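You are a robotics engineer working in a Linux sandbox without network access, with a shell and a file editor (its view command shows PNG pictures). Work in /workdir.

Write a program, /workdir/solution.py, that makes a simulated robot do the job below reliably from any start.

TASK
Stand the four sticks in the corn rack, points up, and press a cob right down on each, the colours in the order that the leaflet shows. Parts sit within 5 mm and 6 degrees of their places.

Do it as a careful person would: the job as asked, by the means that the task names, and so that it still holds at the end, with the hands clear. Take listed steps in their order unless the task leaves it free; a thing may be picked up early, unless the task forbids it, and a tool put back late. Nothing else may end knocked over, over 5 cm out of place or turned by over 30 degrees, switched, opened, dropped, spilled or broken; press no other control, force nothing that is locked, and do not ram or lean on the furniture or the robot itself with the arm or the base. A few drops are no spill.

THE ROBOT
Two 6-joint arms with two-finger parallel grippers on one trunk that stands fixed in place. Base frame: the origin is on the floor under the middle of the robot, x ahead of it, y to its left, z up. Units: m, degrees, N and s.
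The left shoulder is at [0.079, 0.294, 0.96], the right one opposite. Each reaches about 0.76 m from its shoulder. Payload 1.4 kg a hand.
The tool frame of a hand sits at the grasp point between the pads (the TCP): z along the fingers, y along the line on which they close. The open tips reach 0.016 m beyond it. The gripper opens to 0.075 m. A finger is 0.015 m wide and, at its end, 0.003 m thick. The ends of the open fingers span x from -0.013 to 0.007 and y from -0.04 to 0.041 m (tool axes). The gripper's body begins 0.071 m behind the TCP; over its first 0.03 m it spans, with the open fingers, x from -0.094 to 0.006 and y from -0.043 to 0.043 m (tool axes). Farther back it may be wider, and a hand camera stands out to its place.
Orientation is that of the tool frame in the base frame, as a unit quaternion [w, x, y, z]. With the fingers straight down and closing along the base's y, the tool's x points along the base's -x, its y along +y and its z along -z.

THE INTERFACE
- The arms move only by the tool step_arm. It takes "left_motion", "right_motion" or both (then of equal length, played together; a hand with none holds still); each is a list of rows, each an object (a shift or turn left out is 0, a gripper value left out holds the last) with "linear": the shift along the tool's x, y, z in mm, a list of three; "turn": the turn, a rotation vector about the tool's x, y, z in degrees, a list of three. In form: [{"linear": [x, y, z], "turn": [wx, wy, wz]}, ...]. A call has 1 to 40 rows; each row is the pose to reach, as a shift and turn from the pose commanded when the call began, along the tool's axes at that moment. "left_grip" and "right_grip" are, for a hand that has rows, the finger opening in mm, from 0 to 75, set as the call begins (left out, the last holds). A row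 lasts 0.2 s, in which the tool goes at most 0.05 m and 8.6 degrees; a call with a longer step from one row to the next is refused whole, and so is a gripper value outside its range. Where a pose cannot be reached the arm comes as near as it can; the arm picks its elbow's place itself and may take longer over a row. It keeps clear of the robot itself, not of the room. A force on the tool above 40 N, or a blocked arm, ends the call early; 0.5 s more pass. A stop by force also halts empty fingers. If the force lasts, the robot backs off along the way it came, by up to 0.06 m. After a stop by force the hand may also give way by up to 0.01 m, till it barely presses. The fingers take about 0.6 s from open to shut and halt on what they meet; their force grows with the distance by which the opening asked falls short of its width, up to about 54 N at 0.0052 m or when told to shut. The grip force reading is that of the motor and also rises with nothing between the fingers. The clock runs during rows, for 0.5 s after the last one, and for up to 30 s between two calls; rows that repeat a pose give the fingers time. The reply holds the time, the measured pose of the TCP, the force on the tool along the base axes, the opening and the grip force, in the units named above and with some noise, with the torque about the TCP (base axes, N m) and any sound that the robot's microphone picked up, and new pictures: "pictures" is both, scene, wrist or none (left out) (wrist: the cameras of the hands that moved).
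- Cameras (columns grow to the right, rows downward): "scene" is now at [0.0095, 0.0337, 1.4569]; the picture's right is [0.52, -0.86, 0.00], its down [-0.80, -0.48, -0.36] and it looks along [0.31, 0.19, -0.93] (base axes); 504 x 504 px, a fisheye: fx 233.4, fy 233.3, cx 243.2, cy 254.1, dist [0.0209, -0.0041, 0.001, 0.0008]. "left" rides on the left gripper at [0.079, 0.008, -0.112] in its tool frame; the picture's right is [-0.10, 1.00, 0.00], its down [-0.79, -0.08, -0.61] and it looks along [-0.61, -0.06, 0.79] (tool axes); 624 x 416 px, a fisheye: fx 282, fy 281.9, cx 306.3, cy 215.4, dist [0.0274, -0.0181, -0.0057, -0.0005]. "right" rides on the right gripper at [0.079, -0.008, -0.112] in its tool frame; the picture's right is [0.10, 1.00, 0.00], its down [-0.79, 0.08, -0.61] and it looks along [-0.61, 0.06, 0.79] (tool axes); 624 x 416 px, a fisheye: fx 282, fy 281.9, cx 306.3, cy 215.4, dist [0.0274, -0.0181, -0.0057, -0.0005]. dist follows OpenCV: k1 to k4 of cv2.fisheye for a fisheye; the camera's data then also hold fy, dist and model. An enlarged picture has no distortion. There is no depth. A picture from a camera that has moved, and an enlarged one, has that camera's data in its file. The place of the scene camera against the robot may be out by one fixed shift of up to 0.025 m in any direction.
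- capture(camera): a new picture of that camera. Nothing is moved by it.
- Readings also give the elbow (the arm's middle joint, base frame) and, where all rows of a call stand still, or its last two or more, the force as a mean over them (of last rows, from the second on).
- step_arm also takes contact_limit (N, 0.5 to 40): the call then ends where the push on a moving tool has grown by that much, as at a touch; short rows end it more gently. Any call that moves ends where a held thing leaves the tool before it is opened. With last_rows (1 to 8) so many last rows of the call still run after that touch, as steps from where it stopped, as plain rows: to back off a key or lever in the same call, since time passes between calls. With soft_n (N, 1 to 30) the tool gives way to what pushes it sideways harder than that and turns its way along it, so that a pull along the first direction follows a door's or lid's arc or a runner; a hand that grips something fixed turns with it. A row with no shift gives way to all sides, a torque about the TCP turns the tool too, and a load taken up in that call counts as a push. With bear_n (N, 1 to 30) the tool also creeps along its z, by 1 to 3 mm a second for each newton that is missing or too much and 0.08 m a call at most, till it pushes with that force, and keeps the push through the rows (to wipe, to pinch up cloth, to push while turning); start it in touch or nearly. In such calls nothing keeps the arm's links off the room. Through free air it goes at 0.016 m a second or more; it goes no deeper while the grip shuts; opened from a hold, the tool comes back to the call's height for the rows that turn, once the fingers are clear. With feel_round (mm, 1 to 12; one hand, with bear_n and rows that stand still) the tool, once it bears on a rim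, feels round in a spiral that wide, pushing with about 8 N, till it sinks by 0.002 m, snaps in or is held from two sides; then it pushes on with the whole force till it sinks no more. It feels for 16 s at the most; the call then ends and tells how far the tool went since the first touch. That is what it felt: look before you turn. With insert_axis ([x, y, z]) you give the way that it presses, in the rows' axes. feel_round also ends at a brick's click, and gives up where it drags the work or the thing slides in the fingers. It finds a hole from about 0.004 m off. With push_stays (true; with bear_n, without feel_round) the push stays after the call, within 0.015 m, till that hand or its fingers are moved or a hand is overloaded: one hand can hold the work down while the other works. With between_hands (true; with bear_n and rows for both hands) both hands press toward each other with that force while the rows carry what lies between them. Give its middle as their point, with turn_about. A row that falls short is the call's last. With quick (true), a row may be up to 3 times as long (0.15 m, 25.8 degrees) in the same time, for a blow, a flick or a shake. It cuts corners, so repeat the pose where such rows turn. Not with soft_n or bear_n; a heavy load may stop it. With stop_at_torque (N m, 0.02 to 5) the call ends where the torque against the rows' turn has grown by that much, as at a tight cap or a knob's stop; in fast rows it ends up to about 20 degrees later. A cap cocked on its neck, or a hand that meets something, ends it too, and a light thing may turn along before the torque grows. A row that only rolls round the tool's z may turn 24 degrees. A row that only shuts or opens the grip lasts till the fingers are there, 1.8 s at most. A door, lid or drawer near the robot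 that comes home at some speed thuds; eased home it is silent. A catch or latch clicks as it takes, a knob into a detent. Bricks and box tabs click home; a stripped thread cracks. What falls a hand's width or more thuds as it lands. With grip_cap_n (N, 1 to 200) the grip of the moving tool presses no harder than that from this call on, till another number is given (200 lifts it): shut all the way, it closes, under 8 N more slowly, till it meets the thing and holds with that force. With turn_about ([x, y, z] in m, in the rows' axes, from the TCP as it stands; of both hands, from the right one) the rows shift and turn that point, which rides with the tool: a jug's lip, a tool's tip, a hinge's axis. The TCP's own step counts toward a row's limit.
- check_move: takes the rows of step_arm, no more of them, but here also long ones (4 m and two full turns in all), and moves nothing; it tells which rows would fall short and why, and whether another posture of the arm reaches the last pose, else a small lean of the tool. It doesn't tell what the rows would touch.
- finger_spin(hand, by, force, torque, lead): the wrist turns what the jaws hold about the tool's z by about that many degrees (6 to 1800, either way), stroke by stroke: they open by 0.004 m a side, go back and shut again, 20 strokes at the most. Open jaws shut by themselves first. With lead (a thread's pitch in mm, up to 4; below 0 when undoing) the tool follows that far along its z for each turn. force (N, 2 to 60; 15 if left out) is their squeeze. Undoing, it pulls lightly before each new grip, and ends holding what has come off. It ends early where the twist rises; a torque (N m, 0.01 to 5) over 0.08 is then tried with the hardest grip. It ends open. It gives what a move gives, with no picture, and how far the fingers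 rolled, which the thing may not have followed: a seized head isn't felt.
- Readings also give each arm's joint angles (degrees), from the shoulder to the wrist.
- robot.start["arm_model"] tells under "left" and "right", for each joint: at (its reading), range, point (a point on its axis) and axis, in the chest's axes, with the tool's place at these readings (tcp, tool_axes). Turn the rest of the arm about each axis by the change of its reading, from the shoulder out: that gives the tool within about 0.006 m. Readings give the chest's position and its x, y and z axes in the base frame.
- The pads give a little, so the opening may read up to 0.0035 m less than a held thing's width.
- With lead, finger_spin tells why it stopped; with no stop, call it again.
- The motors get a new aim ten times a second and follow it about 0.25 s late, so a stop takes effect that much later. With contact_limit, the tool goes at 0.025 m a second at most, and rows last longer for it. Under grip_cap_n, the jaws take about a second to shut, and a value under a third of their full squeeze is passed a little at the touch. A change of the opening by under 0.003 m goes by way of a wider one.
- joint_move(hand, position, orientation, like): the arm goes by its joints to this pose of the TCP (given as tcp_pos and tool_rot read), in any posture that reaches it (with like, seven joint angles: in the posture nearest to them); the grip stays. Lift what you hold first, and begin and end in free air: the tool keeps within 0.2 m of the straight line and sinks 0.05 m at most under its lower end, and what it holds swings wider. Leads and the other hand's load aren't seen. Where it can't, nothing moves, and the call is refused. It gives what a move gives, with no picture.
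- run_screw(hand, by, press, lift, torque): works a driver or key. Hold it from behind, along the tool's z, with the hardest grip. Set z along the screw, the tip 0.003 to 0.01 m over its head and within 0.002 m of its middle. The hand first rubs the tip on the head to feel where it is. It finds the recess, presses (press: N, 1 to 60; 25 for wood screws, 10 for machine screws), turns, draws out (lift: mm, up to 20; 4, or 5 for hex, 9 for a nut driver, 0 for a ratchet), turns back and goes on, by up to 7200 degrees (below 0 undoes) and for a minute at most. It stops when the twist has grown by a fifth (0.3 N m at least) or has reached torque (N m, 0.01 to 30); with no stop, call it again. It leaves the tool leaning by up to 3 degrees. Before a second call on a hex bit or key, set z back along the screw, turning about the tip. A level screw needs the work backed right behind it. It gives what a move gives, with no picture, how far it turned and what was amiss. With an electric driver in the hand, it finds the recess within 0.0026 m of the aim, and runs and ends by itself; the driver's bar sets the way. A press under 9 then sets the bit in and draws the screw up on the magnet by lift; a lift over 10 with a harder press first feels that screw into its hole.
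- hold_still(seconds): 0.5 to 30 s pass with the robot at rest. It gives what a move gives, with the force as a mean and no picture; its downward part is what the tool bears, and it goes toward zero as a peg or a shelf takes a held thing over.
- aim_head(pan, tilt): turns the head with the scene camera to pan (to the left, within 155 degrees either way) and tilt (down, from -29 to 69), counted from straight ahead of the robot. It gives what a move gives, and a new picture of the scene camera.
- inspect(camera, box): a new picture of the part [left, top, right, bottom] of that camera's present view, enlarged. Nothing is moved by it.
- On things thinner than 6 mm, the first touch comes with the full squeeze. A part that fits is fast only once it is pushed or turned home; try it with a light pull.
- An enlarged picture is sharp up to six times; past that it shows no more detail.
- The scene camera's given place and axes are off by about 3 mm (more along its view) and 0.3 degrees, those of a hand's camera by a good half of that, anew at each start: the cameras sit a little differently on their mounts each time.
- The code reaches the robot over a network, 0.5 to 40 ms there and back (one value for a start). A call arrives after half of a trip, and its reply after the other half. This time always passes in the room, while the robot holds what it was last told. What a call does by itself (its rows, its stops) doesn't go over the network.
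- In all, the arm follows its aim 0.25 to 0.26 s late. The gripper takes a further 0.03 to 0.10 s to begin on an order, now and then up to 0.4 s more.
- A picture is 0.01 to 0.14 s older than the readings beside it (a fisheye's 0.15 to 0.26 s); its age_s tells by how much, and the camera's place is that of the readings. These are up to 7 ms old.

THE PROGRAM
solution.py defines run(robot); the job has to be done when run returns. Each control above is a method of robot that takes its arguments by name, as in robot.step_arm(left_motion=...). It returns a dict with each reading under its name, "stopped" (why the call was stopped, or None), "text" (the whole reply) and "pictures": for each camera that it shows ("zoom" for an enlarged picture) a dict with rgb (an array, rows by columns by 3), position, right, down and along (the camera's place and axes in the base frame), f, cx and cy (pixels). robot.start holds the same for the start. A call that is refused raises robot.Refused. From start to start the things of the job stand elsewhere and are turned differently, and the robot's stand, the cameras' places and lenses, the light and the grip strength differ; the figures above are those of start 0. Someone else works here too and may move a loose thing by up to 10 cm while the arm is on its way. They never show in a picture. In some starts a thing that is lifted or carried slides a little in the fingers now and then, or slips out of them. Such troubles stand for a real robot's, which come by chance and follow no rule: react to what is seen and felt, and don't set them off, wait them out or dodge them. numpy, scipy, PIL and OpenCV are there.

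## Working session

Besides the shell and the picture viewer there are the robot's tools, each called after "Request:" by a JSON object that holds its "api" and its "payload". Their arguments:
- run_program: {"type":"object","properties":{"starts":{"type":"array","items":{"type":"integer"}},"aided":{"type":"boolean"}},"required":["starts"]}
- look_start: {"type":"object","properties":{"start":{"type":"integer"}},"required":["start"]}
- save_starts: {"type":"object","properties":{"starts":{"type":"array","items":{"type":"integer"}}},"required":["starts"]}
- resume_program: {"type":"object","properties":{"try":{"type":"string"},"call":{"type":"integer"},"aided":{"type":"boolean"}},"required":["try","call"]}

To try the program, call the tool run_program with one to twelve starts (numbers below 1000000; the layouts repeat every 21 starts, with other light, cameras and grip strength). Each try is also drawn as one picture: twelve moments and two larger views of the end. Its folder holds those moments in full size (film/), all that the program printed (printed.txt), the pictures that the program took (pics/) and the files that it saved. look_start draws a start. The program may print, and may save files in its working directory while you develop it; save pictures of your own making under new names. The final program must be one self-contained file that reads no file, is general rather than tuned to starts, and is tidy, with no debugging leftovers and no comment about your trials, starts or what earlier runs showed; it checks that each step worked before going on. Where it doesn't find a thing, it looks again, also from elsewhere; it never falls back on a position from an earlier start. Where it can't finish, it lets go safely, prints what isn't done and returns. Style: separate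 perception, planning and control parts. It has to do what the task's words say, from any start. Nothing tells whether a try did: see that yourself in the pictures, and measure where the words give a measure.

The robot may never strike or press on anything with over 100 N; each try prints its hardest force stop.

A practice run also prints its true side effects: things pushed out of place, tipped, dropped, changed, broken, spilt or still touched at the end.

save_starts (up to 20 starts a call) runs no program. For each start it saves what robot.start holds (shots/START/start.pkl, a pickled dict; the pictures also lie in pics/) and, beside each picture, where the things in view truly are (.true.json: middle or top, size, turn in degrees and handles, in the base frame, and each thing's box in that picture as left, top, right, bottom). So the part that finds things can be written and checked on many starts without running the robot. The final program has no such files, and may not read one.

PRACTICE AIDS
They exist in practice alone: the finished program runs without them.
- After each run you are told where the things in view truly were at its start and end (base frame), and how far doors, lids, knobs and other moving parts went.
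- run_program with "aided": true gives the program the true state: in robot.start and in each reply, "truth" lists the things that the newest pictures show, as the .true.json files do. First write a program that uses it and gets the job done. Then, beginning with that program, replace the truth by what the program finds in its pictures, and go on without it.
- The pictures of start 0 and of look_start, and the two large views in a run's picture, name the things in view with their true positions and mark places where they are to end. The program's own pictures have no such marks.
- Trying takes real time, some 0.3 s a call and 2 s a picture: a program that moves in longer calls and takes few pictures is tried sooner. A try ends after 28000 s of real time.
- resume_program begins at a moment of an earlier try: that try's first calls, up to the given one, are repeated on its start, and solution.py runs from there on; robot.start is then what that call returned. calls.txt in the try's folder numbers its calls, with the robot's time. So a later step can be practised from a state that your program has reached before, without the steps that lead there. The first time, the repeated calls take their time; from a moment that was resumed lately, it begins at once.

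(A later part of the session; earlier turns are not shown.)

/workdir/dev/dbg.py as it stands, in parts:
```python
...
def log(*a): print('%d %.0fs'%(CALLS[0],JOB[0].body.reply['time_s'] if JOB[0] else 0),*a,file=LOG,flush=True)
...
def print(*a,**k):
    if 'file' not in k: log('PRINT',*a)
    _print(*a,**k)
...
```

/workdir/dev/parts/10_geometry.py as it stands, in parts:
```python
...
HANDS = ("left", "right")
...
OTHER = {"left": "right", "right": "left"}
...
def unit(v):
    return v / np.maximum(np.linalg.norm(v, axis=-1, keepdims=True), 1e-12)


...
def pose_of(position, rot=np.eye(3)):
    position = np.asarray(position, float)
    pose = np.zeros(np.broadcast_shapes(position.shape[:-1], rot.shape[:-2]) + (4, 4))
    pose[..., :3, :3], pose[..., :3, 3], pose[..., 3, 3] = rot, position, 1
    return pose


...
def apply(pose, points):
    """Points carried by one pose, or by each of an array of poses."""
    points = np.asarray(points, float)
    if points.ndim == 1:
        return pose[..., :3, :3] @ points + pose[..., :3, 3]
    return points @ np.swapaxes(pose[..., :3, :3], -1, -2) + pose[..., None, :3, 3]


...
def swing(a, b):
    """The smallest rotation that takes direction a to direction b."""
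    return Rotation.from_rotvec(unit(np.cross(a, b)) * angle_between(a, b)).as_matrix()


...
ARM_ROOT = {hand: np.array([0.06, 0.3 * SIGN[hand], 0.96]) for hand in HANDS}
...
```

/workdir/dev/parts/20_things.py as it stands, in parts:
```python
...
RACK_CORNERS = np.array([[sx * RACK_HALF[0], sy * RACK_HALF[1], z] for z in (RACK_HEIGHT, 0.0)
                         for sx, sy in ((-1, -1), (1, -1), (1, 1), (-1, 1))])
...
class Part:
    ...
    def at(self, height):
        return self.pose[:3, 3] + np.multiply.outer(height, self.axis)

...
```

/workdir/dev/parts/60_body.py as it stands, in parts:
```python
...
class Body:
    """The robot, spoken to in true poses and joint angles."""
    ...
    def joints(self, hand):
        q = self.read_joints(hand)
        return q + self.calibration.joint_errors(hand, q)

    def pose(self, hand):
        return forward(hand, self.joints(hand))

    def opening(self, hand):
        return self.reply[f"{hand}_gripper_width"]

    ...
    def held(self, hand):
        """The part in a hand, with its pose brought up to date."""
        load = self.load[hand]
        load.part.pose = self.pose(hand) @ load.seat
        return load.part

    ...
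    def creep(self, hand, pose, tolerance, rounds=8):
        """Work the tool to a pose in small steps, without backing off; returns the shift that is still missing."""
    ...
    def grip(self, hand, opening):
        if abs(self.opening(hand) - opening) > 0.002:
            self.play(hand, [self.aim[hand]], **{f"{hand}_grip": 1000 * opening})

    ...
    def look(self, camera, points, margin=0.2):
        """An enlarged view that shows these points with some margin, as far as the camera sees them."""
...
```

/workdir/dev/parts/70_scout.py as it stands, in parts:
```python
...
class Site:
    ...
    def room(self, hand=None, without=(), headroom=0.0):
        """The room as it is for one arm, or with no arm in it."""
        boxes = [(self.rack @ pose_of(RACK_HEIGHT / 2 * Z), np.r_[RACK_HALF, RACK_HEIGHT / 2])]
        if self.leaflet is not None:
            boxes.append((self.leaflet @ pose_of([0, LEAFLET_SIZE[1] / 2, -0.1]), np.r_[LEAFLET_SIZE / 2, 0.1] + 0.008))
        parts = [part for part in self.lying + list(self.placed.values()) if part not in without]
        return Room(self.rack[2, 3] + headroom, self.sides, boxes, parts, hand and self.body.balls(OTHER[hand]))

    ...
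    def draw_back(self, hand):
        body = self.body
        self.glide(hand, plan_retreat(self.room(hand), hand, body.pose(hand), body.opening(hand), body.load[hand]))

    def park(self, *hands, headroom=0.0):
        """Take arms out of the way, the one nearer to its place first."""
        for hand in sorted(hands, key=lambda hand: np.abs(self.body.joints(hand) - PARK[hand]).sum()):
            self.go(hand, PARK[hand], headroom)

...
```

```bash
cd /workdir/dev; cat parts/80* dbg.py exp1.py build.sh ld.py
```

```text
# ======================================================================================
# Control: the job
# ======================================================================================

ATTEMPTS = 2
SEATING_FORCE = 9.0


@dataclass
class Aim:
    """What the cameras tell of the way into a hole or on to a stick, by the working arm's readings."""
    mouth: np.ndarray           # the point at which the held part's foot has to enter
    home: np.ndarray            # where its foot has to end
    up: np.ndarray
    doubt: float                # of the foot's place beside the mouth
    fit: Fit


def poised(tool, seat, foot, axis):
    """The tool pose, near this one, that holds a part with its foot at a point and along an axis."""
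    part = tool @ seat
    return pose_of(foot, swing(part[:3, 2], axis) @ part[:3, :3]) @ inverse(seat)


class Job:
    """Takes the parts, one after the other, from where they lie to their places."""

    def __init__(self, robot):
        self.body = Body(robot)
        self.site = Site(self.body)
        self.taken_from = None

    def do(self):
        self.site.survey()
        for number in range(len(RACK_HOLES)):
            if (STICK, number) not in self.site.placed:
                self.supply("wood", number)
        for number, colour in enumerate(self.site.order):
            if (COB, number) not in self.site.placed:
                self.supply(colour, number)

    def holder(self):
        return next((hand for hand in HANDS if self.body.load[hand]), None)

    def supply(self, colour, number):
        """Put a part of this colour in its place at a hole, trying again if a step fails."""
        site, shape = self.site, shape_of(colour)
        for _ in range(ATTEMPTS):
            try:
                goal = part_pose(site.hole(number) + shape.seat * Z, Z)
                stick = [site.placed[STICK, number]] if shape is COB else []
                if self.holder() is None:
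                    self.fetch(colour, goal, stick)
                route = Route(site.room(without=stick), shape, goal)
                for _ in range(3):
                    hand = self.holder()
                    grip = inverse(self.body.load[hand].seat)[None]
                    if route.direct(hand, grip)[0] + 0.2 > route.onward(hand, grip).max():
                        break
                    self.pass_over(hand, route)
                self.set_in(self.holder(), number, goal, stick)
                return
            except Trouble as trouble:
                print(f"{name_of(colour)} for hole {number + 1}: {trouble}")
                self.get_clear()
        raise Trouble("gave up")

    def get_clear(self):
        """After a failed step, take the hands out of any tight spot."""
        for hand in HANDS:
            try:
                self.site.check_move(hand, None)
                if self.site.room(hand).clearance(hand, self.body.joints(hand), self.body.opening(hand), self.body.load[hand]) < 0.015:
                    self.site.draw_back(hand)
            except Trouble as trouble:
                print(trouble)

    def lay_down(self):
        pass

    # ---- picking up

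    def fetch(self, colour, goal, stick):
        site = self.site
        parts = site.find(colour)
        for part in parts:
            route = Route(site.room(without=stick + [part]), part.shape, goal)
            try:
                hand, grip = plan_pick(site.room(without=[part]), part, route)
            except Trouble:
                if part is parts[-1]:
                    raise
            else:
                return self.pick(hand, part, grip)

    def close_on(self, hand, part):
        """Shut the fingers; if they don't find the part between them, open them again."""
        self.body.grip(hand, 0.0)
        if not 1.1 * part.shape.radius < self.body.opening(hand) < 2 * part.shape.radius + 0.004:
            self.body.grip(hand, HANDLING[part.shape].opening)
            raise Trouble(f"the {hand} hand missed the {part}")

    def reach(self, hand, tool):
        """Take the open fingers straight to a pose round a part; returns how far they stay from it."""
        body, ahead = self.body, tool[:3, 2]
        self.site.glide(hand, backed(tool, 0.045))
        missing = body.approach(hand, backed(tool, 0.035), ahead, 0.0015)
        body.feed(hand, (0.033 + missing @ ahead) * ahead, stride=0.007)
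        return np.linalg.norm(body.creep(hand, tool, 0.002, rounds=3))

    def pick(self, hand, part, grip):
        body, site, handling = self.body, self.site, HANDLING[part.shape]
        body.grip(hand, WIDE_OPEN)
        site.go(hand, solve_joints(hand, backed(part.pose @ grip, STAND_OFF)))
        view = body.look(hand, part.ends, margin=0.3)
        seen = [other for other in site.parts_in(view, part.colour, part.middle, 0.022) if other.axis @ part.axis > 0.97]
        if not seen:
            raise Trouble(f"the {part} is not where it was")
        part.pose = seen[0].pose
        tool = part.pose @ grip
        body.grip(hand, handling.opening)
        if self.reach(hand, tool) > 0.008:
            raise Trouble(f"something keeps the {hand} hand from the {part}")
        self.close_on(hand, part)
        site.lying.remove(part)
        self.taken_from = part.pose.copy()
        body.set_load(hand, Load(part, inverse(body.pose(hand)) @ part.pose))
        site.draw_back(hand)
        self.look_at_load(hand, [hand])

    # ---- held parts

    def fit_load(self, hand, views, others=(), anchors=None):
        """Fit a hand's load, and other parts, to views of which the first is that hand's; its seat is renewed."""
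        load = self.body.load[hand]
        for looseness in (1.0, 3.0):
            guess = Guess(replace(self.body.held(hand)), held_doubt(load.seat, looseness), hand)
            fit = Fit(views, list(others) + [guess], self.site.hidden, anchors)
            if fit.agreement(len(others), 0) > 0.6:
                load.seat = inverse(self.body.pose(hand)) @ fit.as_seen(0, fit.part_pose(len(others)))
                return fit
        self.site.check_move(hand, None)
        raise Trouble(f"the {load.part} in the {hand} hand cannot be made out")

    def look_at_load(self, hand, cameras):
        ends = self.body.held(hand).ends
        return self.fit_load(hand, [self.body.look(camera, ends, margin=0.25) for camera in cameras])

    def pass_over(self, giver, route):
        body, site, taker = self.body, self.site, OTHER[giver]
        load = body.load[giver]
        part, opening = load.part, HANDLING[load.part.shape].opening
        place = np.array([np.clip(self.taken_from[0, 3] + 0.04, 0.42, 0.52), 0.0, site.rack[2, 3] + 0.17])
        q, grip = plan_hand_over(site.room(), giver, load, route, place)
        site.park(taker)
        site.go(giver, q)
        body.grip(taker, WIDE_OPEN)
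        site.go(taker, solve_joints(taker, backed(body.held(giver).pose @ grip, STAND_OFF)))
        fit = self.look_at_load(giver, [giver, taker])
        if fit.agreement(0, 1) < 0.6:
            raise Trouble(f"the {taker} hand does not see the {part}")
        if hand_gaps(part.shape, inverse(load.seat), grip) < 0.003:
            raise Trouble(f"the {part} has slid too far to be passed as planned")
        pose, giving = fit.as_seen(1, fit.part_pose(0)), body.pose(giver)
        body.grip(taker, opening)
        if self.reach(taker, pose @ grip) > 0.006 or np.linalg.norm(difference(giving, body.pose(giver))[:3]) > 0.006:
            raise Trouble(f"the hands are in each other's way at the {part}")
        site.check_move(giver, None)
        self.close_on(taker, part)
        body.set_load(giver, None)
        body.set_load(taker, Load(part, inverse(body.pose(taker)) @ pose))
        body.grip(giver, opening)
        site.draw_back(giver)
        site.check_move(taker, None)
        self.look_at_load(taker, [taker, giver])

    # ---- setting in

    def take_aim(self, hand, number, stick, cameras):
        """Measure the held part against its hole, or against its stick."""
        body, site = self.body, self.site
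        part, hole = body.held(hand), site.hole(number)
        sought = np.r_[part.ends, [hole + 0.02 * Z * (1 if stick else -1)]]
        views = [body.look(camera, sought, margin=0.12) for camera in cameras]
        if stick:
            standing = Part(STICK, part_pose(hole + STICK.seat * Z, Z))
            fit = self.fit_load(hand, views, [Guess(standing, pose_doubt(0.001, 2 * DEG, -STICK.seat / 2))])
        else:
            marks = {v: find_hole(view, hole) for v, view in enumerate(views)}
            fit = self.fit_load(hand, views, anchors={v: found for v, found in marks.items() if found})

        def mouth(state=None):
            return apply(fit.part_pose(0, state), STICK.length * Z) if stick else hole

        home = apply(fit.part_pose(0), -STICK.seat / 2 * Z) - STICK.seat / 2 * Z if stick else hole
        doubt = fit.doubt_of(lambda state: (fit.part_pose(len(stick), state)[:3, 3] - mouth(state))[:2])
        frame = fit.as_seen(0, np.eye(4))
        return Aim(apply(frame, mouth()), apply(frame, home + part.shape.seat * Z), frame[:3, 2],
                   np.sqrt(np.trace(doubt)), fit)

    def post_watch(self, hand, number, stick, eyes):
        """Send the other hand to where it sees the hole, or the stick's point, from another side than these eyes."""
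        helper, site = OTHER[hand], self.site
        mouth = site.hole(number) + (STICK.length + STICK.seat if stick else 0.0) * Z
        part, seat = self.body.held(hand), self.body.load[hand].seat
        stages = [arm_balls(hand, solve_joints(hand, poised(self.body.pose(hand), seat, mouth + height * Z, Z)), WIDE_OPEN)
                  for height in (0.03, 0.0, -0.04)]
        room = replace(site.room(without=stick), other_arm=tuple(map(np.concatenate, zip(*stages))))
        wanted = mouth + np.outer(np.linspace(-0.08 if stick else 0, part.shape.length, 14), Z)
        self.body.grip(helper, WIDE_OPEN)
        site.go(helper, plan_watch(room, helper, mouth + np.outer([0.002, 0.012], Z), wanted, eyes))

    def line_up(self, hand, number, stick):
        """Bring the held part's foot just over its hole, or over its stick's point."""
        body, load = self.body, self.body.load[hand]
        tolerance = 0.0012 if stick else 0.0007
        cameras = [hand, OTHER[hand]]
        eyes = [apply(body.pose(hand), CAMERA_SEAT[hand])]
        self.post_watch(hand, number, stick, eyes)
        doubts = 0
        for _ in range(8):
            aim = self.take_aim(hand, number, stick, cameras)
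            part = body.held(hand)
            offset = part.at(0) - aim.mouth
            height, aside = offset @ aim.up, np.linalg.norm(np.cross(offset, aim.up))
            sure = aim.doubt < tolerance
            if sure and aside < 2 * tolerance and height < 0.009 and angle_between(part.axis, aim.up) < 2 * DEG:
                return aim
            if not sure and height < 0.018:
                doubts += 1
                if doubts == 1:
                    cameras.append("scene")
                else:
                    eyes.append(apply(body.pose(OTHER[hand]), CAMERA_SEAT[OTHER[hand]]))
                    self.post_watch(hand, number, stick, eyes)
            over = poised(body.pose(hand), load.seat, aim.mouth + (0.006 if aim.doubt < 0.002 else 0.012) * aim.up, aim.up)
            body.approach(hand, over, -aim.up, tolerance)
        raise Trouble(f"the {load.part} cannot be lined up")

    def enter(self, hand, aim):
        """Feed the part's foot in at the mouth; if it lands beside it, lift it again."""
        body, seat = self.body, self.body.load[hand].seat
        body.approach(hand, poised(body.pose(hand), seat, aim.mouth + 0.004 * aim.up, aim.up), -aim.up, 0.0004, rounds=4)
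        if -body.feed(hand, -0.016 * aim.up, stride=0.002) @ aim.up < 0.006:
            return True
        self.site.glide(hand, poised(body.pose(hand), seat, aim.mouth + 0.012 * aim.up, aim.up), stride=0.01)
        return False

    def set_in(self, hand, number, goal, stick):
        body, site, load = self.body, self.site, self.body.load[hand]
        part = load.part
        tools, scores = best_placing(site.room(without=stick), hand, inverse(load.seat)[None], part.shape, goal)
        if scores[0] <= 0:
            raise Trouble(f"the {hand} hand cannot bring the {part} to its place")
        site.park(OTHER[hand])
        site.go(hand, solve_joints(hand, shifted(tools[0], HANDLING[part.shape].travel * Z)))
        for _ in range(6):
            aim = self.line_up(hand, number, stick)
            if self.enter(hand, aim):
                break
        else:
            raise Trouble(f"the {part} does not go in")
        home = poised(body.pose(hand), load.seat, aim.home, aim.up)
        body.feed(hand, home[:3, 3] - body.pose(hand)[:3, 3])
        body.push(hand, -SEATING_FORCE * Z, load.seat[:3, 3])
        short = (body.held(hand).at(0) - aim.home) @ aim.up
        if short > 0.005:
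            site.glide(hand, shifted(home, 0.052 * aim.up), stride=0.008)
            raise Trouble(f"the {part} does not go right down")
        body.creep(hand, shifted(home, short * aim.up), 0.001, rounds=5)
        body.load[hand] = None
        body.relax(hand)
        body.grip(hand, HANDLING[part.shape].opening)
        part.pose = goal
        site.placed[part.shape, number] = part
        site.draw_back(hand)


def run(robot):
    job = Job(robot)
    job.do()
    job.site.park(*HANDS)


# ---------------------------------------------------------------- development only
import pickle, time, traceback
from PIL import Image
np.set_printoptions(precision=1,suppress=True,linewidth=220)
LOG=open('log.txt','w'); NFIT=[0]; CALLS=[0]; T0=time.time(); JOB=[None]
def log(*a): print('%d %.0fs'%(CALLS[0],JOB[0].body.reply['time_s'] if JOB[0] else 0),*a,file=LOG,flush=True)
_print=print
def print(*a,**k):
    if 'file' not in k: log('PRINT',*a)
    _print(*a,**k)
class Spy:
    def __init__(s,r): s.r=r; s.start=r.start; s.Refused=r.Refused; s.truth=[]
    def __getattr__(s,n):
        def f(**k):
            o=getattr(s.r,n)(**k); CALLS[0]+=1
            if n=='inspect': s.truth=o.get('truth',[])
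            if o.get('stopped'): log('  STOPPED:',o['stopped'])
            if 'sound' in o['text'].lower() or 'heard' in o['text'].lower(): log('  SOUND:',[l for l in o['text'].split('\n') if 'sound' in l.lower() or 'heard' in l.lower()])
            return o
        return f
def draw_pts(im,px,col,r=1):
    for p in px:
        if np.all(np.abs(p)<3000): cv2.circle(im,tuple(int(round(a*8)) for a in p),int(r*8),col,1,cv2.LINE_AA,3)
def show_fit(fit,v):
    view=fit.views[v]; im=view.raw.astype(np.uint8).copy(); label=view.camera
    for g,G in enumerate(fit.guesses):
        c0=inverse(G.part.pose)@view.pose; draw_pts(im,view.project(outline(view,G.part.shape,c0,60)[0],c0),(0,128,255),0.7)
        c=fit.camera(v,g); draw_pts(im,view.project(outline(view,G.part.shape,c,120)[0],c),(255,0,255),0.7)
        S=fit.silhouettes.get((v,g))
        if S: draw_pts(im,S.marks.pixels,(0,255,0),0.5)
        label+=' %.2f'%fit.agreement(g,v)
    if v in fit.anchors: draw_pts(im,fit.anchors[v].pixels[:1],(255,255,0),3)
    cv2.putText(im,label,(5,25),0,0.8,(0,255,255),2); return cv2.resize(im,(520,520*im.shape[0]//im.shape[1]))[:520]
_Fit=Fit.__init__
def _fit(self,views,guesses,hidden,anchors=None):
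    _Fit(self,views,guesses,hidden,anchors)
    if all(v.camera=='scene' for v in views) and abs(guesses[0].part.axis[2])<0.5: return
    NFIT[0]+=1; ims=[show_fit(self,v) for v in range(len(views))]; h=min(i.shape[0] for i in ims)
    Image.fromarray(np.concatenate([i[:h] for i in ims],1)).save('fit%03d.jpg'%NFIT[0],quality=85)
    log('    fit%03d'%NFIT[0],[v.camera[0]+'*'*(k in self.anchors) for k,v in enumerate(views)],*['%s agree %s moved %s'%(G.part,' '.join('%.2f'%self.agreement(g,v) for v in range(len(views))),self.roots[g]@self.state[6*g:6*g+6]*([1000]*3+[57]*3)) for g,G in enumerate(guesses)],
        'views',*[(self.roots[len(guesses)+v]@self.state[6*(len(guesses)+v):][:6])*([1000]*3+[57]*3) for v in range(len(views)) if len(views)>1])
    if KEEP: pickle.dump((views,guesses,anchors,{h:(JOB[0].body.joints(h),JOB[0].body.opening(h)) for h in HANDS},JOB[0].site.room()),open('fit%03d.pkl'%NFIT[0],'wb'))
Fit.__init__=_fit
def short(a):
    if isinstance(a,(str,int,Part)): return str(a)
    return '.'
def traced(cls,name,after=None):
    f=getattr(cls,name)
    def g(self,*a,**k):
        if not after: log(name,*map(short,a))
        r=f(self,*a,**k)
        if after: log('  '+name,*map(short,a),'->',after(self,r,*a))
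        return r
    setattr(cls,name,g)
def near_truth(job,part):
    T=[t for t in job.body.robot.truth if part.shape.name in t['name'] and 'corn' in t['name']]
    if not T: return ''
    t=min(T,key=lambda t:np.linalg.norm(t['centre']-part.middle)); return 'truth %s tilt %s'%(t['centre'],t['tilt'])
for n in ('supply','pick','pass_over','set_in','get_clear','lay_down'): traced(Job,n)
traced(Job,'close_on',lambda s,r,h,p:'%.4f'%s.body.opening(h))
def _aim(s,r,h,*a):
    p=s.body.held(h); return 'offset %s tilt %.1f doubt %.2f grip %s %s'%((p.at(0)-r.mouth)*1000,angle_between(p.axis,r.up)/DEG,r.doubt*1000,inverse(s.body.load[h].seat)[:3,3]*1000,near_truth(s,p))
traced(Job,'take_aim',_aim); traced(Job,'enter',lambda s,r,*a:r)
traced(Body,'creep',lambda s,r,*a:'%s F %s'%(r*1000,np.array(s.reply[a[0]+'_force'])))
_play=Body.play; INAP=[0]
def play(self,hand,aims,**k):
    r=_play(self,hand,aims,**k)
    if np.ndim(INAP[0]): MISS.append((INAP[0][:3,3]-self.pose(hand)[:3,3])*1000)
    return r
Body.play=play; _approach=Body.approach; MISS=[]
def approach(self,hand,pose,*a,**k):
    INAP[0]=pose; MISS.clear(); r=_approach(self,hand,pose,*a,**k); INAP[0]=0; log('  approach',hand,*MISS); return r
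Body.approach=approach
traced(Body,'feed',lambda s,r,*a:'%s F %s'%(r*1000,np.array(s.reply[a[0]+'_force'])))
_follow=Body.follow
def follow(self,hand,way,*a,**k):
    r=_follow(self,hand,way,*a,**k); q=self.read_joints(hand)
    if VERBOSE: log('   follow',hand,len(way),'miss',(forward(hand,way[-1])[:3,3]-self.pose(hand)[:3,3])*1000,'aim-est',(self.aim[hand][:3,3]-forward(hand,q+self.lead(hand,q))[:3,3])*1000,'q',q/DEG)
    return r
Body.follow=follow; VERBOSE=False
traced(Body,'push',lambda s,r,h,*a:s.pose(h)[:3,3]*1000)
traced(Site,'survey',lambda s,r:'rack %s yaw %.1f order %s sides %s sights %d cost %.0f\n   %s'%(s.rack[:3,3]*1000,s.calibration.values[45]/DEG,s.order,s.sides,len(s.calibration.sights),s.calibration.cost,[(str(p),(p.middle*1000).astype(int).tolist(),int(np.arctan2(p.axis[1],p.axis[0])/DEG)) for p in s.lying]))
traced(Site,'find',lambda s,r,c:[(p.middle*1000).astype(int).tolist() for p in r])
_supply=Job.supply
def supply(self,colour,number):
    robot=self.body.robot; self.body.robot=None; sights=self.site.calibration.sights; self.site.calibration.sights=[]
    pickle.dump((self,CALLS[0]),open('state_%s%d.pkl'%(colour,number),'wb')); self.body.robot=robot; self.site.calibration.sights=sights
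    _supply(self,colour,number)
Job.supply=supply
import copyreg, sys, types
_m=sys.modules['sol']=types.ModuleType('sol')
def _shape(n): return STICK if n=='stick' else COB
copyreg.pickle(Shape,lambda s:(_shape,(s.name,)))
for _c in [c for c in globals().values() if isinstance(c,type) and c.__module__==__name__]+[_shape]: _c.__module__='sol'; setattr(_m,_c.__name__,_c)
KEEP=True; RESUME='/workdir/runs/023_start7/state_yellow0.pkl'
_init=Job.__init__
def init(self,robot):
    if RESUME:
        job,CALLS[0]=pickle.load(open(RESUME,'rb')); self.__dict__.update(job.__dict__); self.body.robot=robot; self.body.reply={**self.body.reply,**{k:v for k,v in robot.start.items() if k.startswith(('left','right','time'))}}
        Site.survey=lambda s:None
    else: _init(self,robot)
    JOB[0]=self
Job.__init__=init
_run=run
def run(robot):
    try: _run(Spy(robot))
    except Exception: log(traceback.format_exc()); raise
    log('end, real %.0fs'%(time.time()-T0))

_push=Body.push
def push(body,hand,force,point):
    _push(body,hand,force,point); R=body.robot; np.set_printoptions(precision=1)
    def truth():
        R.inspect(camera='scene',box=[200,130,330,260]); t=[t for t in R.truth if t['name'].startswith('yellow')][0]
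        return (np.array(t['centre'])-[0.571,0.2284,0.912])*1000,t['tilt']
    log('after push',*truth())
    def centre(aim):
        for k in range(4):
            off,_=truth(); off=off-aim
            if np.abs(off[:2]).max()<0.8: break
            part=body.held(hand); pivot=part.at(-0.075); rot=swing(part.middle-pivot,part.middle-np.r_[off[:2],0]/1000-pivot)
            body.creep(hand,pose_of(pivot,rot)@pose_of(-pivot)@body.pose(hand),0.0005)
        log('centred',*truth())
    def release(slow):
        for w in (np.arange(44,52,1.0) if slow else []): body.play(hand,[body.aim[hand]],**{hand+'_grip':float(w)})
        body.grip(hand,0.064); log('  open',*truth())
        for k in range(2): R.hold_still(seconds=3); log('  wait',*truth())
        body.grip(hand,0.0)
    centre(np.zeros(3)); release(False)
    centre(np.zeros(3)); release(True)
    for f in (18,30):
        centre(np.zeros(3)); _push(body,hand,-f*Z,point); log('pushed',f,*truth())
    centre(np.zeros(3)); release(False)
    centre(np.array([2.5,0.3,0])); release(False)
    centre(np.array([-0.3,2.5,0])); release(False)
    body.feed(hand,0.02*Z); R.inspect(camera='scene',box=[200,130,330,260]); log([(t['name'],t['centre']) for t in R.truth if 'stick' in t['name'] or 'yellow' in t['name'] or 'rack' in t['name']])
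    raise SystemExit
Body.push=push
#!/bin/bash
# build.sh [extra files]: parts + extras -> solution.py
cd /workdir/dev; cat parts/*.py "$@" > ../solution.py; python3 -m py_compile ../solution.py && wc -l ../solution.py
exec(open('/workdir/dev/ov.py').read())
import types,copyreg
_m=sys.modules['sol']=types.ModuleType('sol')
def _shape(n): return STICK if n=='stick' else COB
for _c in [c for c in list(globals().values()) if isinstance(c,type)]+[_shape]: setattr(_m,_c.__name__,_c)
def loadfit(run,n): return pickle.load(open(glob.glob('/workdir/runs/%s*/fit%03d.pkl'%(run,n))[0],'rb'))
```

```bash
cd /workdir/runs; ls | tail -12; ls 023_start7 | head -20; grep -n "cob" 023_start7/printed.txt | tail; tail -5 023_start7/log.txt; python3 - <<'E'
import re
L=open('/workdir/runs/023_start7/calls.txt').read().split('\n'); print(L[:4], L[330:340])
E
tail -40 $(ls -d 0* | tail -1)/log.txt | cut -c1-200
```

```text
013_start7
014_start7
015_start7
016_start7
017_start7
018_start7
019_start7
020_start7
021_start7
022_start7
023_start7
024_start7
calls.txt
film
film.png
fit001.jpg
fit001.pkl
fit002.jpg
fit002.pkl
fit003.jpg
fit003.pkl
fit004.jpg
fit004.pkl
fit005.jpg
fit005.pkl
fit006.jpg
fit006.pkl
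fit007.jpg
fit007.pkl
fit008.jpg
fit008.pkl
fit009.jpg
514 1009s   feed left . -> [ 0.3  0.3 -3.6] F [ 0.1 -1.  -0.6]
515 1009s   SOUND: ['heard: snap']
516 1013s   push left . . -> [583.3  26.7 911.9]
517 1014s   creep left . . -> [-0.3  0.3 -0.2] F [-2.6  3.3  0.6]
522 1029s end, real 1193s
['1 2.4 s step_arm', '2 5.0 s step_arm', '3 6.0 s aim_head', '4 6.1 s inspect'] ['331 615.9 s step_arm', '332 616.6 s step_arm', '333 617.3 s step_arm', '334 618.0 s step_arm', '335 619.0 s step_arm', '336 620.4 s step_arm', '337 624.5 s step_arm', '338 629.1 s step_arm', '339 629.1 s inspect', '340 636.0 s step_arm']
403 736s   creep left . . -> [-0.3  0.   0.2] F [ 0.1 -0.1 -1.1]
405 736s centred [0.  0.6 0. ] 0
407 737s   open [ 5.  -0.4  0. ] 2
409 737s   wait [ 4.  -0.4  0. ] 2
411 737s   wait [ 4.  -0.4  0. ] 2
421 752s   creep left . . -> [-0.1  0.6  0.3] F [-2.4  1.4  0.4]
423 752s centred [0.  0.6 0. ] 0
433 761s   open [3.  0.6 0. ] 1
435 761s   wait [3.  0.6 0. ] 1
437 761s   wait [3.  0.6 0. ] 1
441 771s   creep left . . -> [-0.2  0.4  0.3] F [0.6 0.  2.8]
443 771s centred [0.  0.6 0. ] 0
444 771s   STOPPED: stopped in row 22 (left hand): the arm was blocked; the commanded pose is now the measured one
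445 777s   push left . . -> [548.6 233.8 917.5]
446 777s pushed 18 [-5.  -0.4  0. ] 2
455 783s   creep left . . -> [-0.6  0.2 -0.4] F [ 2.1 -0.1  0.4]
457 784s   creep left . . -> [0.4 0.1 0.2] F [ 2.2 -0.4  1.1]
459 784s centred [0.  0.6 0. ] 0
460 784s   STOPPED: stopped in row 27 (left hand): the arm was blocked; the commanded pose is now the measured one
461 790s   push left . . -> [533.5 237.7 916.7]
462 790s pushed 30 [-18.    2.6  -1. ] 6
471 796s   creep left . . -> [-0.9  0.3 -3.4] F [-1.  -0.7  6.6]
474 798s   creep left . . -> [-0.4 -0.1  0.2] F [-0.9 -0.4  6.6]
476 798s centred [ 0.  -0.4 -1. ] 1
478 799s   open [ 0.  -0.4  0. ] 1
480 799s   wait [ 0.  -0.4  0. ] 1
482 799s   wait [ 0.  -0.4  0. ] 1
488 810s   creep left . . -> [-0.1 -0.1 -0.3] F [-3.1  0.   2.2]
490 810s centred [3.  0.6 0. ] 3
492 811s   open [ 1.  -1.4  0. ] 2
494 811s   wait [ 1.  -1.4  0. ] 2
496 811s   wait [ 1.  -1.4  0. ] 2
506 825s   creep left . . -> [ 0.5 -0.2  0.8] F [ 0.9 -0.5 -1.4]
515 831s   creep left . . -> [-0.2  0.3 -0.4] F [ 0.4 -0.1 -1.5]
517 831s centred [0.  2.6 0. ] 2
519 832s   open [0.  2.6 0. ] 2
521 832s   wait [0.  2.6 0. ] 2
523 832s   wait [0.  2.6 0. ] 2
525 842s   feed left . -> [ 1.1 -0.7  9.2] F [-1.3  0.4 -2.1]
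526 842s [('corn rack', [0.584, 0.126, 0.762]), ('corn stick', [0.577, 0.23, 0.812]), ('corn stick', [0.582, 0.161, 0.812]), ('corn stick', [0.587, 0.091, 0.812]), ('corn stick', [0.594, 0.022, 0.812]
```

```bash
cd /workdir/dev; cat > exp1.py <<'E'

_push=Body.push
def push(body,hand,force,point):
    _push(body,hand,force,point); R=body.robot; job=JOB[0]; site=job.site; np.set_printoptions(precision=1); N=[0]
    def truth():
        R.inspect(camera='scene',box=[200,130,330,260]); t=[t for t in R.truth if t['name'].startswith('yellow')][0]
        return (np.array(t['centre'])-[0.571,0.2284,0.912])*1000,t['tilt']
    def views(tag):
        hole=site.hole(0); pts=np.r_[apply(site.rack,RACK_CORNERS),[hole+0.2*Z]]
        V=[body.look(c,pts,margin=0.05) for c in (hand,OTHER[hand],'scene')]
        t=truth(); N[0]+=1; log(tag,N[0],*t)
        pickle.dump((V,t,site.rack,{h:(body.joints(h),body.opening(h)) for h in HANDS},site.room()),open('lean%02d.pkl'%N[0],'wb'))
    log('after push',*truth())
    u=unit((body.pose(hand)[:3,3]-ARM_ROOT[hand])*[1,1,0]); log('u',u*10)
    def tilted(shift):
        part=body.held(hand); pivot=part.at(-0.075); rot=swing(part.middle-pivot,part.middle+shift-pivot)
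        return pose_of(pivot,rot)@pose_of(-pivot)@body.pose(hand)
    def goto(aim,rounds=3):
        for k in range(rounds):
            off,_=truth(); off=(aim-off)*[1,1,0]
            if np.abs(off[:2]).max()<0.8: break
            body.creep(hand,tilted(off/1000),0.0005); log('   at',*truth())
    def release(wait):
        body.grip(hand,0.064); views('open')
        for k in range(wait): body.reply=R.hold_still(seconds=30); log('  wait',*truth())
    goto(-8.5*u,1); goto(3.3*u); views('held'); release(6); body.grip(hand,0.0); log('shut',*truth())
    goto(8.5*u,1); goto(-3.3*u); release(3); body.grip(hand,0.0); log('shut',*truth())
    goto(-8.5*u,1); goto(2.3*u); release(3)
    body.load[hand]=None; site.draw_back(hand); views('back'); site.park(*HANDS); views('parked')
    raise SystemExit
Body.push=push
E
./build.sh dbg.py exp1.py
```

```text
2267 ../solution.py
```

Request:
{"api": "resume_program", "payload": {"try": "023_start7", "call": 336, "aided": true}}

```text
start 7: the program ran to its end; ended at 1152 s after 180 calls; force stops 0; side effects: none; picture: runs/025_start7/film.png
truly, at the start (base frame, m): corn rack middle [0.582, 0.124, 0.762], turned -84.0 degrees; corn stick middle [0.408, -0.084, 0.759], turned -72.0 degrees; corn stick middle [0.419, -0.116, 0.759], turned -72.0 degrees; corn stick middle [0.429, -0.149, 0.759], turned -72.0 degrees; corn stick middle [0.439, -0.181, 0.759], turned -72.0 degrees; yellow corn cob middle [0.396, 0.182, 0.765], turned -89.0 degrees; purple corn cob middle [0.394, 0.336, 0.765], turned -89.0 degrees; white corn cob middle [0.397, 0.105, 0.765], turned -89.0 degrees; red corn cob middle [0.395, 0.259, 0.765], turned -89.0 degrees; cob tray middle [0.395, 0.221, 0.747], turned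 -89.0 degrees; stick rest middle [0.421, -0.133, 0.748], turned -72.0 degrees
truly, at the end (base frame, m): corn rack middle [0.556, 0.25, 0.762], turned -75.0 degrees; corn stick middle [0.527, 0.349, 0.812], turned -37.0 degrees; corn stick middle [0.547, 0.283, 0.812], turned 15.0 degrees; corn stick middle [0.565, 0.215, 0.812], turned 5.0 degrees; corn stick middle [0.583, 0.148, 0.812], turned -13.0 degrees; yellow corn cob middle [0.524, 0.346, 0.912], turned -100.0 degrees; purple corn cob middle [0.373, 0.339, 0.765], turned -85.0 degrees; white corn cob middle [0.392, 0.109, 0.766], turned -85.0 degrees; red corn cob middle [0.379, 0.263, 0.765], turned -85.0 degrees; cob tray middle [0.382, 0.224, 0.747], turned -85.0 degrees; stick rest middle [0.421, -0.133, 0.748], turned -72.0 degrees
```

```bash
cd /workdir/runs/025_start7; cut -c1-220 log.txt | head -120; cat printed.txt | tail
```

```text
336 620s supply yellow 0
339 629s   find yellow -> [[390, 187, 760]]
339 629s pick left yellow cob .
343 639s     fit001 ['l'] yellow cob agree 1.00 moved [-2.7 -1.4  1.8 -0.6 -0.1  0. ] views
343 639s     fit002 ['l'] yellow cob agree 0.89 moved [17.   0.4 -1.  -0.4 -9.  -0. ] views
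348 650s   approach left [-0.6  0.1  1.8] [-1.5  0.2 -0.8] [1.1 0.1 0. ]
349 652s   feed left . -> [-2.3  0.9  0.7] F [0.  0.4 1.2]
350 653s   creep left . . -> [1.1 0.  0.7] F [-0.6  1.2  1.2]
351 654s   close_on left yellow cob -> 0.0432
355 658s     fit003 ['l'] yellow cob agree 0.99 moved [ 1.   0.5 -0.1 -0.3 -0.5 -0. ] views
355 658s set_in left 0 . .
361 674s     fit004 ['l', 'r'] stick agree 0.00 0.93 moved [ 0.1 -0.2  0.1 -0.6 -0.5  0. ] yellow cob agree 0.99 0.95 moved [-1.9 -0.6 -0.3 -0.1  0.8 -0.1] views [-2.  -0.8 -0.2  0.1 -0.1 -0. ] [-0.5 -0.8  1.3  0.1  0.  
361 674s   take_aim left 0 . . -> offset [-1.  -0.5 14.2] tilt 2.1 doubt 4.62 grip [ 1.3 -0.7 89.2] truth [0.572, 0.228, 0.965] tilt 2
362 679s   approach left [-0.9  0.3  0. ]
367 682s     fit005 ['l', 'r', 's'] stick agree 1.00 0.93 0.92 moved [ 0.1  0.3  0.2  0.1 -0.4  0. ] yellow cob agree 1.00 0.95 0.85 moved [ 0.4  0.1 -0.2 -0.1 -0.1 -0.1] views [-3.9 -0.5 -0.4  0.1 -0.1 -0.1] [-0.5 -0.9 
367 682s   take_aim left 0 . . -> offset [ 1.6 -0.8 11.5] tilt 0.8 doubt 0.57 grip [ 1.  -1.  89.3] truth [0.571, 0.229, 0.963] tilt 1
368 691s   approach left [0.2 0.4 0.1]
373 693s     fit006 ['l', 'r', 's'] stick agree 1.00 0.93 0.83 moved [ 0.1  0.3  0.1  0.2 -0.4  0. ] yellow cob agree 1.00 0.95 0.86 moved [-0.1  0.1  0.5  0.2  0.1 -0. ] views [-4.  -0.7 -0.3  0.1 -0.2 -0.1] [-0.5 -0.7 
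373 693s   take_aim left 0 . . -> offset [-0.5 -0.1  6.1] tilt 0.5 doubt 0.55 grip [ 1.  -0.9 88.9] truth [0.57, 0.229, 0.957] tilt 0
377 711s   approach left [-0.5 -0.9  0.4] [-0.2 -0.2 -2.5] [ 0.1 -0.3 -0.4] [0.1 0.6 2.8]
378 713s   feed left . -> [-1.1 -0.1 -1.9] F [0.1 0.6 0.4]
378 713s   enter left . -> True
379 715s   feed left . -> [ 0.1  0.6 -2.2] F [-0.9 -0.9  1. ]
380 715s   SOUND: ['heard: snap']
381 720s   push left . . -> [561.4 236.4 926. ]
382 720s after push [-1.   1.6  0. ] 0
382 720s u [ 9.9 -1.3 -0. ]
388 724s   creep left . . -> [-0.3 -0.1 -0. ] F [ 2.8 -0.1  0.3]
389 724s    at [-8.   1.6  0. ] 3
395 727s   creep left . . -> [-0.2 -0.2 -0.3] F [ 1.6 -0.6 -2.6]
396 727s    at [ 3.  -0.4  0. ] 1
403 730s held 1 [ 3.  -0.4  0. ] 1
410 733s open 2 [ 5.  -5.4  0. ] 3
412 764s   wait [ 5.  -5.4  0. ] 3
414 794s   wait [ 5.  -5.4  0. ] 3
416 825s   wait [ 5.  -5.4  0. ] 3
418 855s   wait [ 5.  -5.4  0. ] 3
420 886s   wait [ 5.  -5.4  0. ] 3
422 916s   wait [ 5.  -5.4  0. ] 3
424 918s shut [5.  2.6 0. ] 2
433 924s   creep left . . -> [-0.2  0.1 -0.4] F [-0.3  0.2  0. ]
434 924s    at [ 9.  -1.4 -1. ] 4
441 928s   creep left . . -> [ 0.2 -0.1  0.2] F [ 0.1 -0.6 -0.5]
442 928s    at [-4.  -0.4  0. ] 2
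450 933s   creep left . . -> [ 0.  -0.1  0.3] F [-1.1 -0.3 -2.8]
451 933s    at [-4.   0.6  0. ] 1
459 936s open 3 [-4.   0.6  0. ] 2
461 967s   wait [-4.   0.6  0. ] 2
463 998s   wait [-4.   0.6  0. ] 2
465 1028s   wait [-4.   0.6  0. ] 2
467 1030s shut [-4.   1.6  0. ] 2
476 1036s   creep left . . -> [0.3 0.3 0.3] F [ 1.9 -0.7 -0.6]
477 1036s    at [-9.   0.6  0. ] 3
486 1042s   creep left . . -> [-0.6 -0.8 -0.2] F [-1.4 -0.1  1.2]
487 1042s    at [ 3.  -0.4  0. ] 1
495 1045s open 4 [ 3.  -5.4  0. ] 2
497 1076s   wait [ 3.  -5.4  0. ] 2
499 1106s   wait [ 3.  -5.4  0. ] 2
501 1137s   wait [ 3.  -5.4  0. ] 2
508 1140s back 5 [ 3.  -5.4  0. ] 2
516 1152s parked 6 [-47.  117.6   0. ] 3
```

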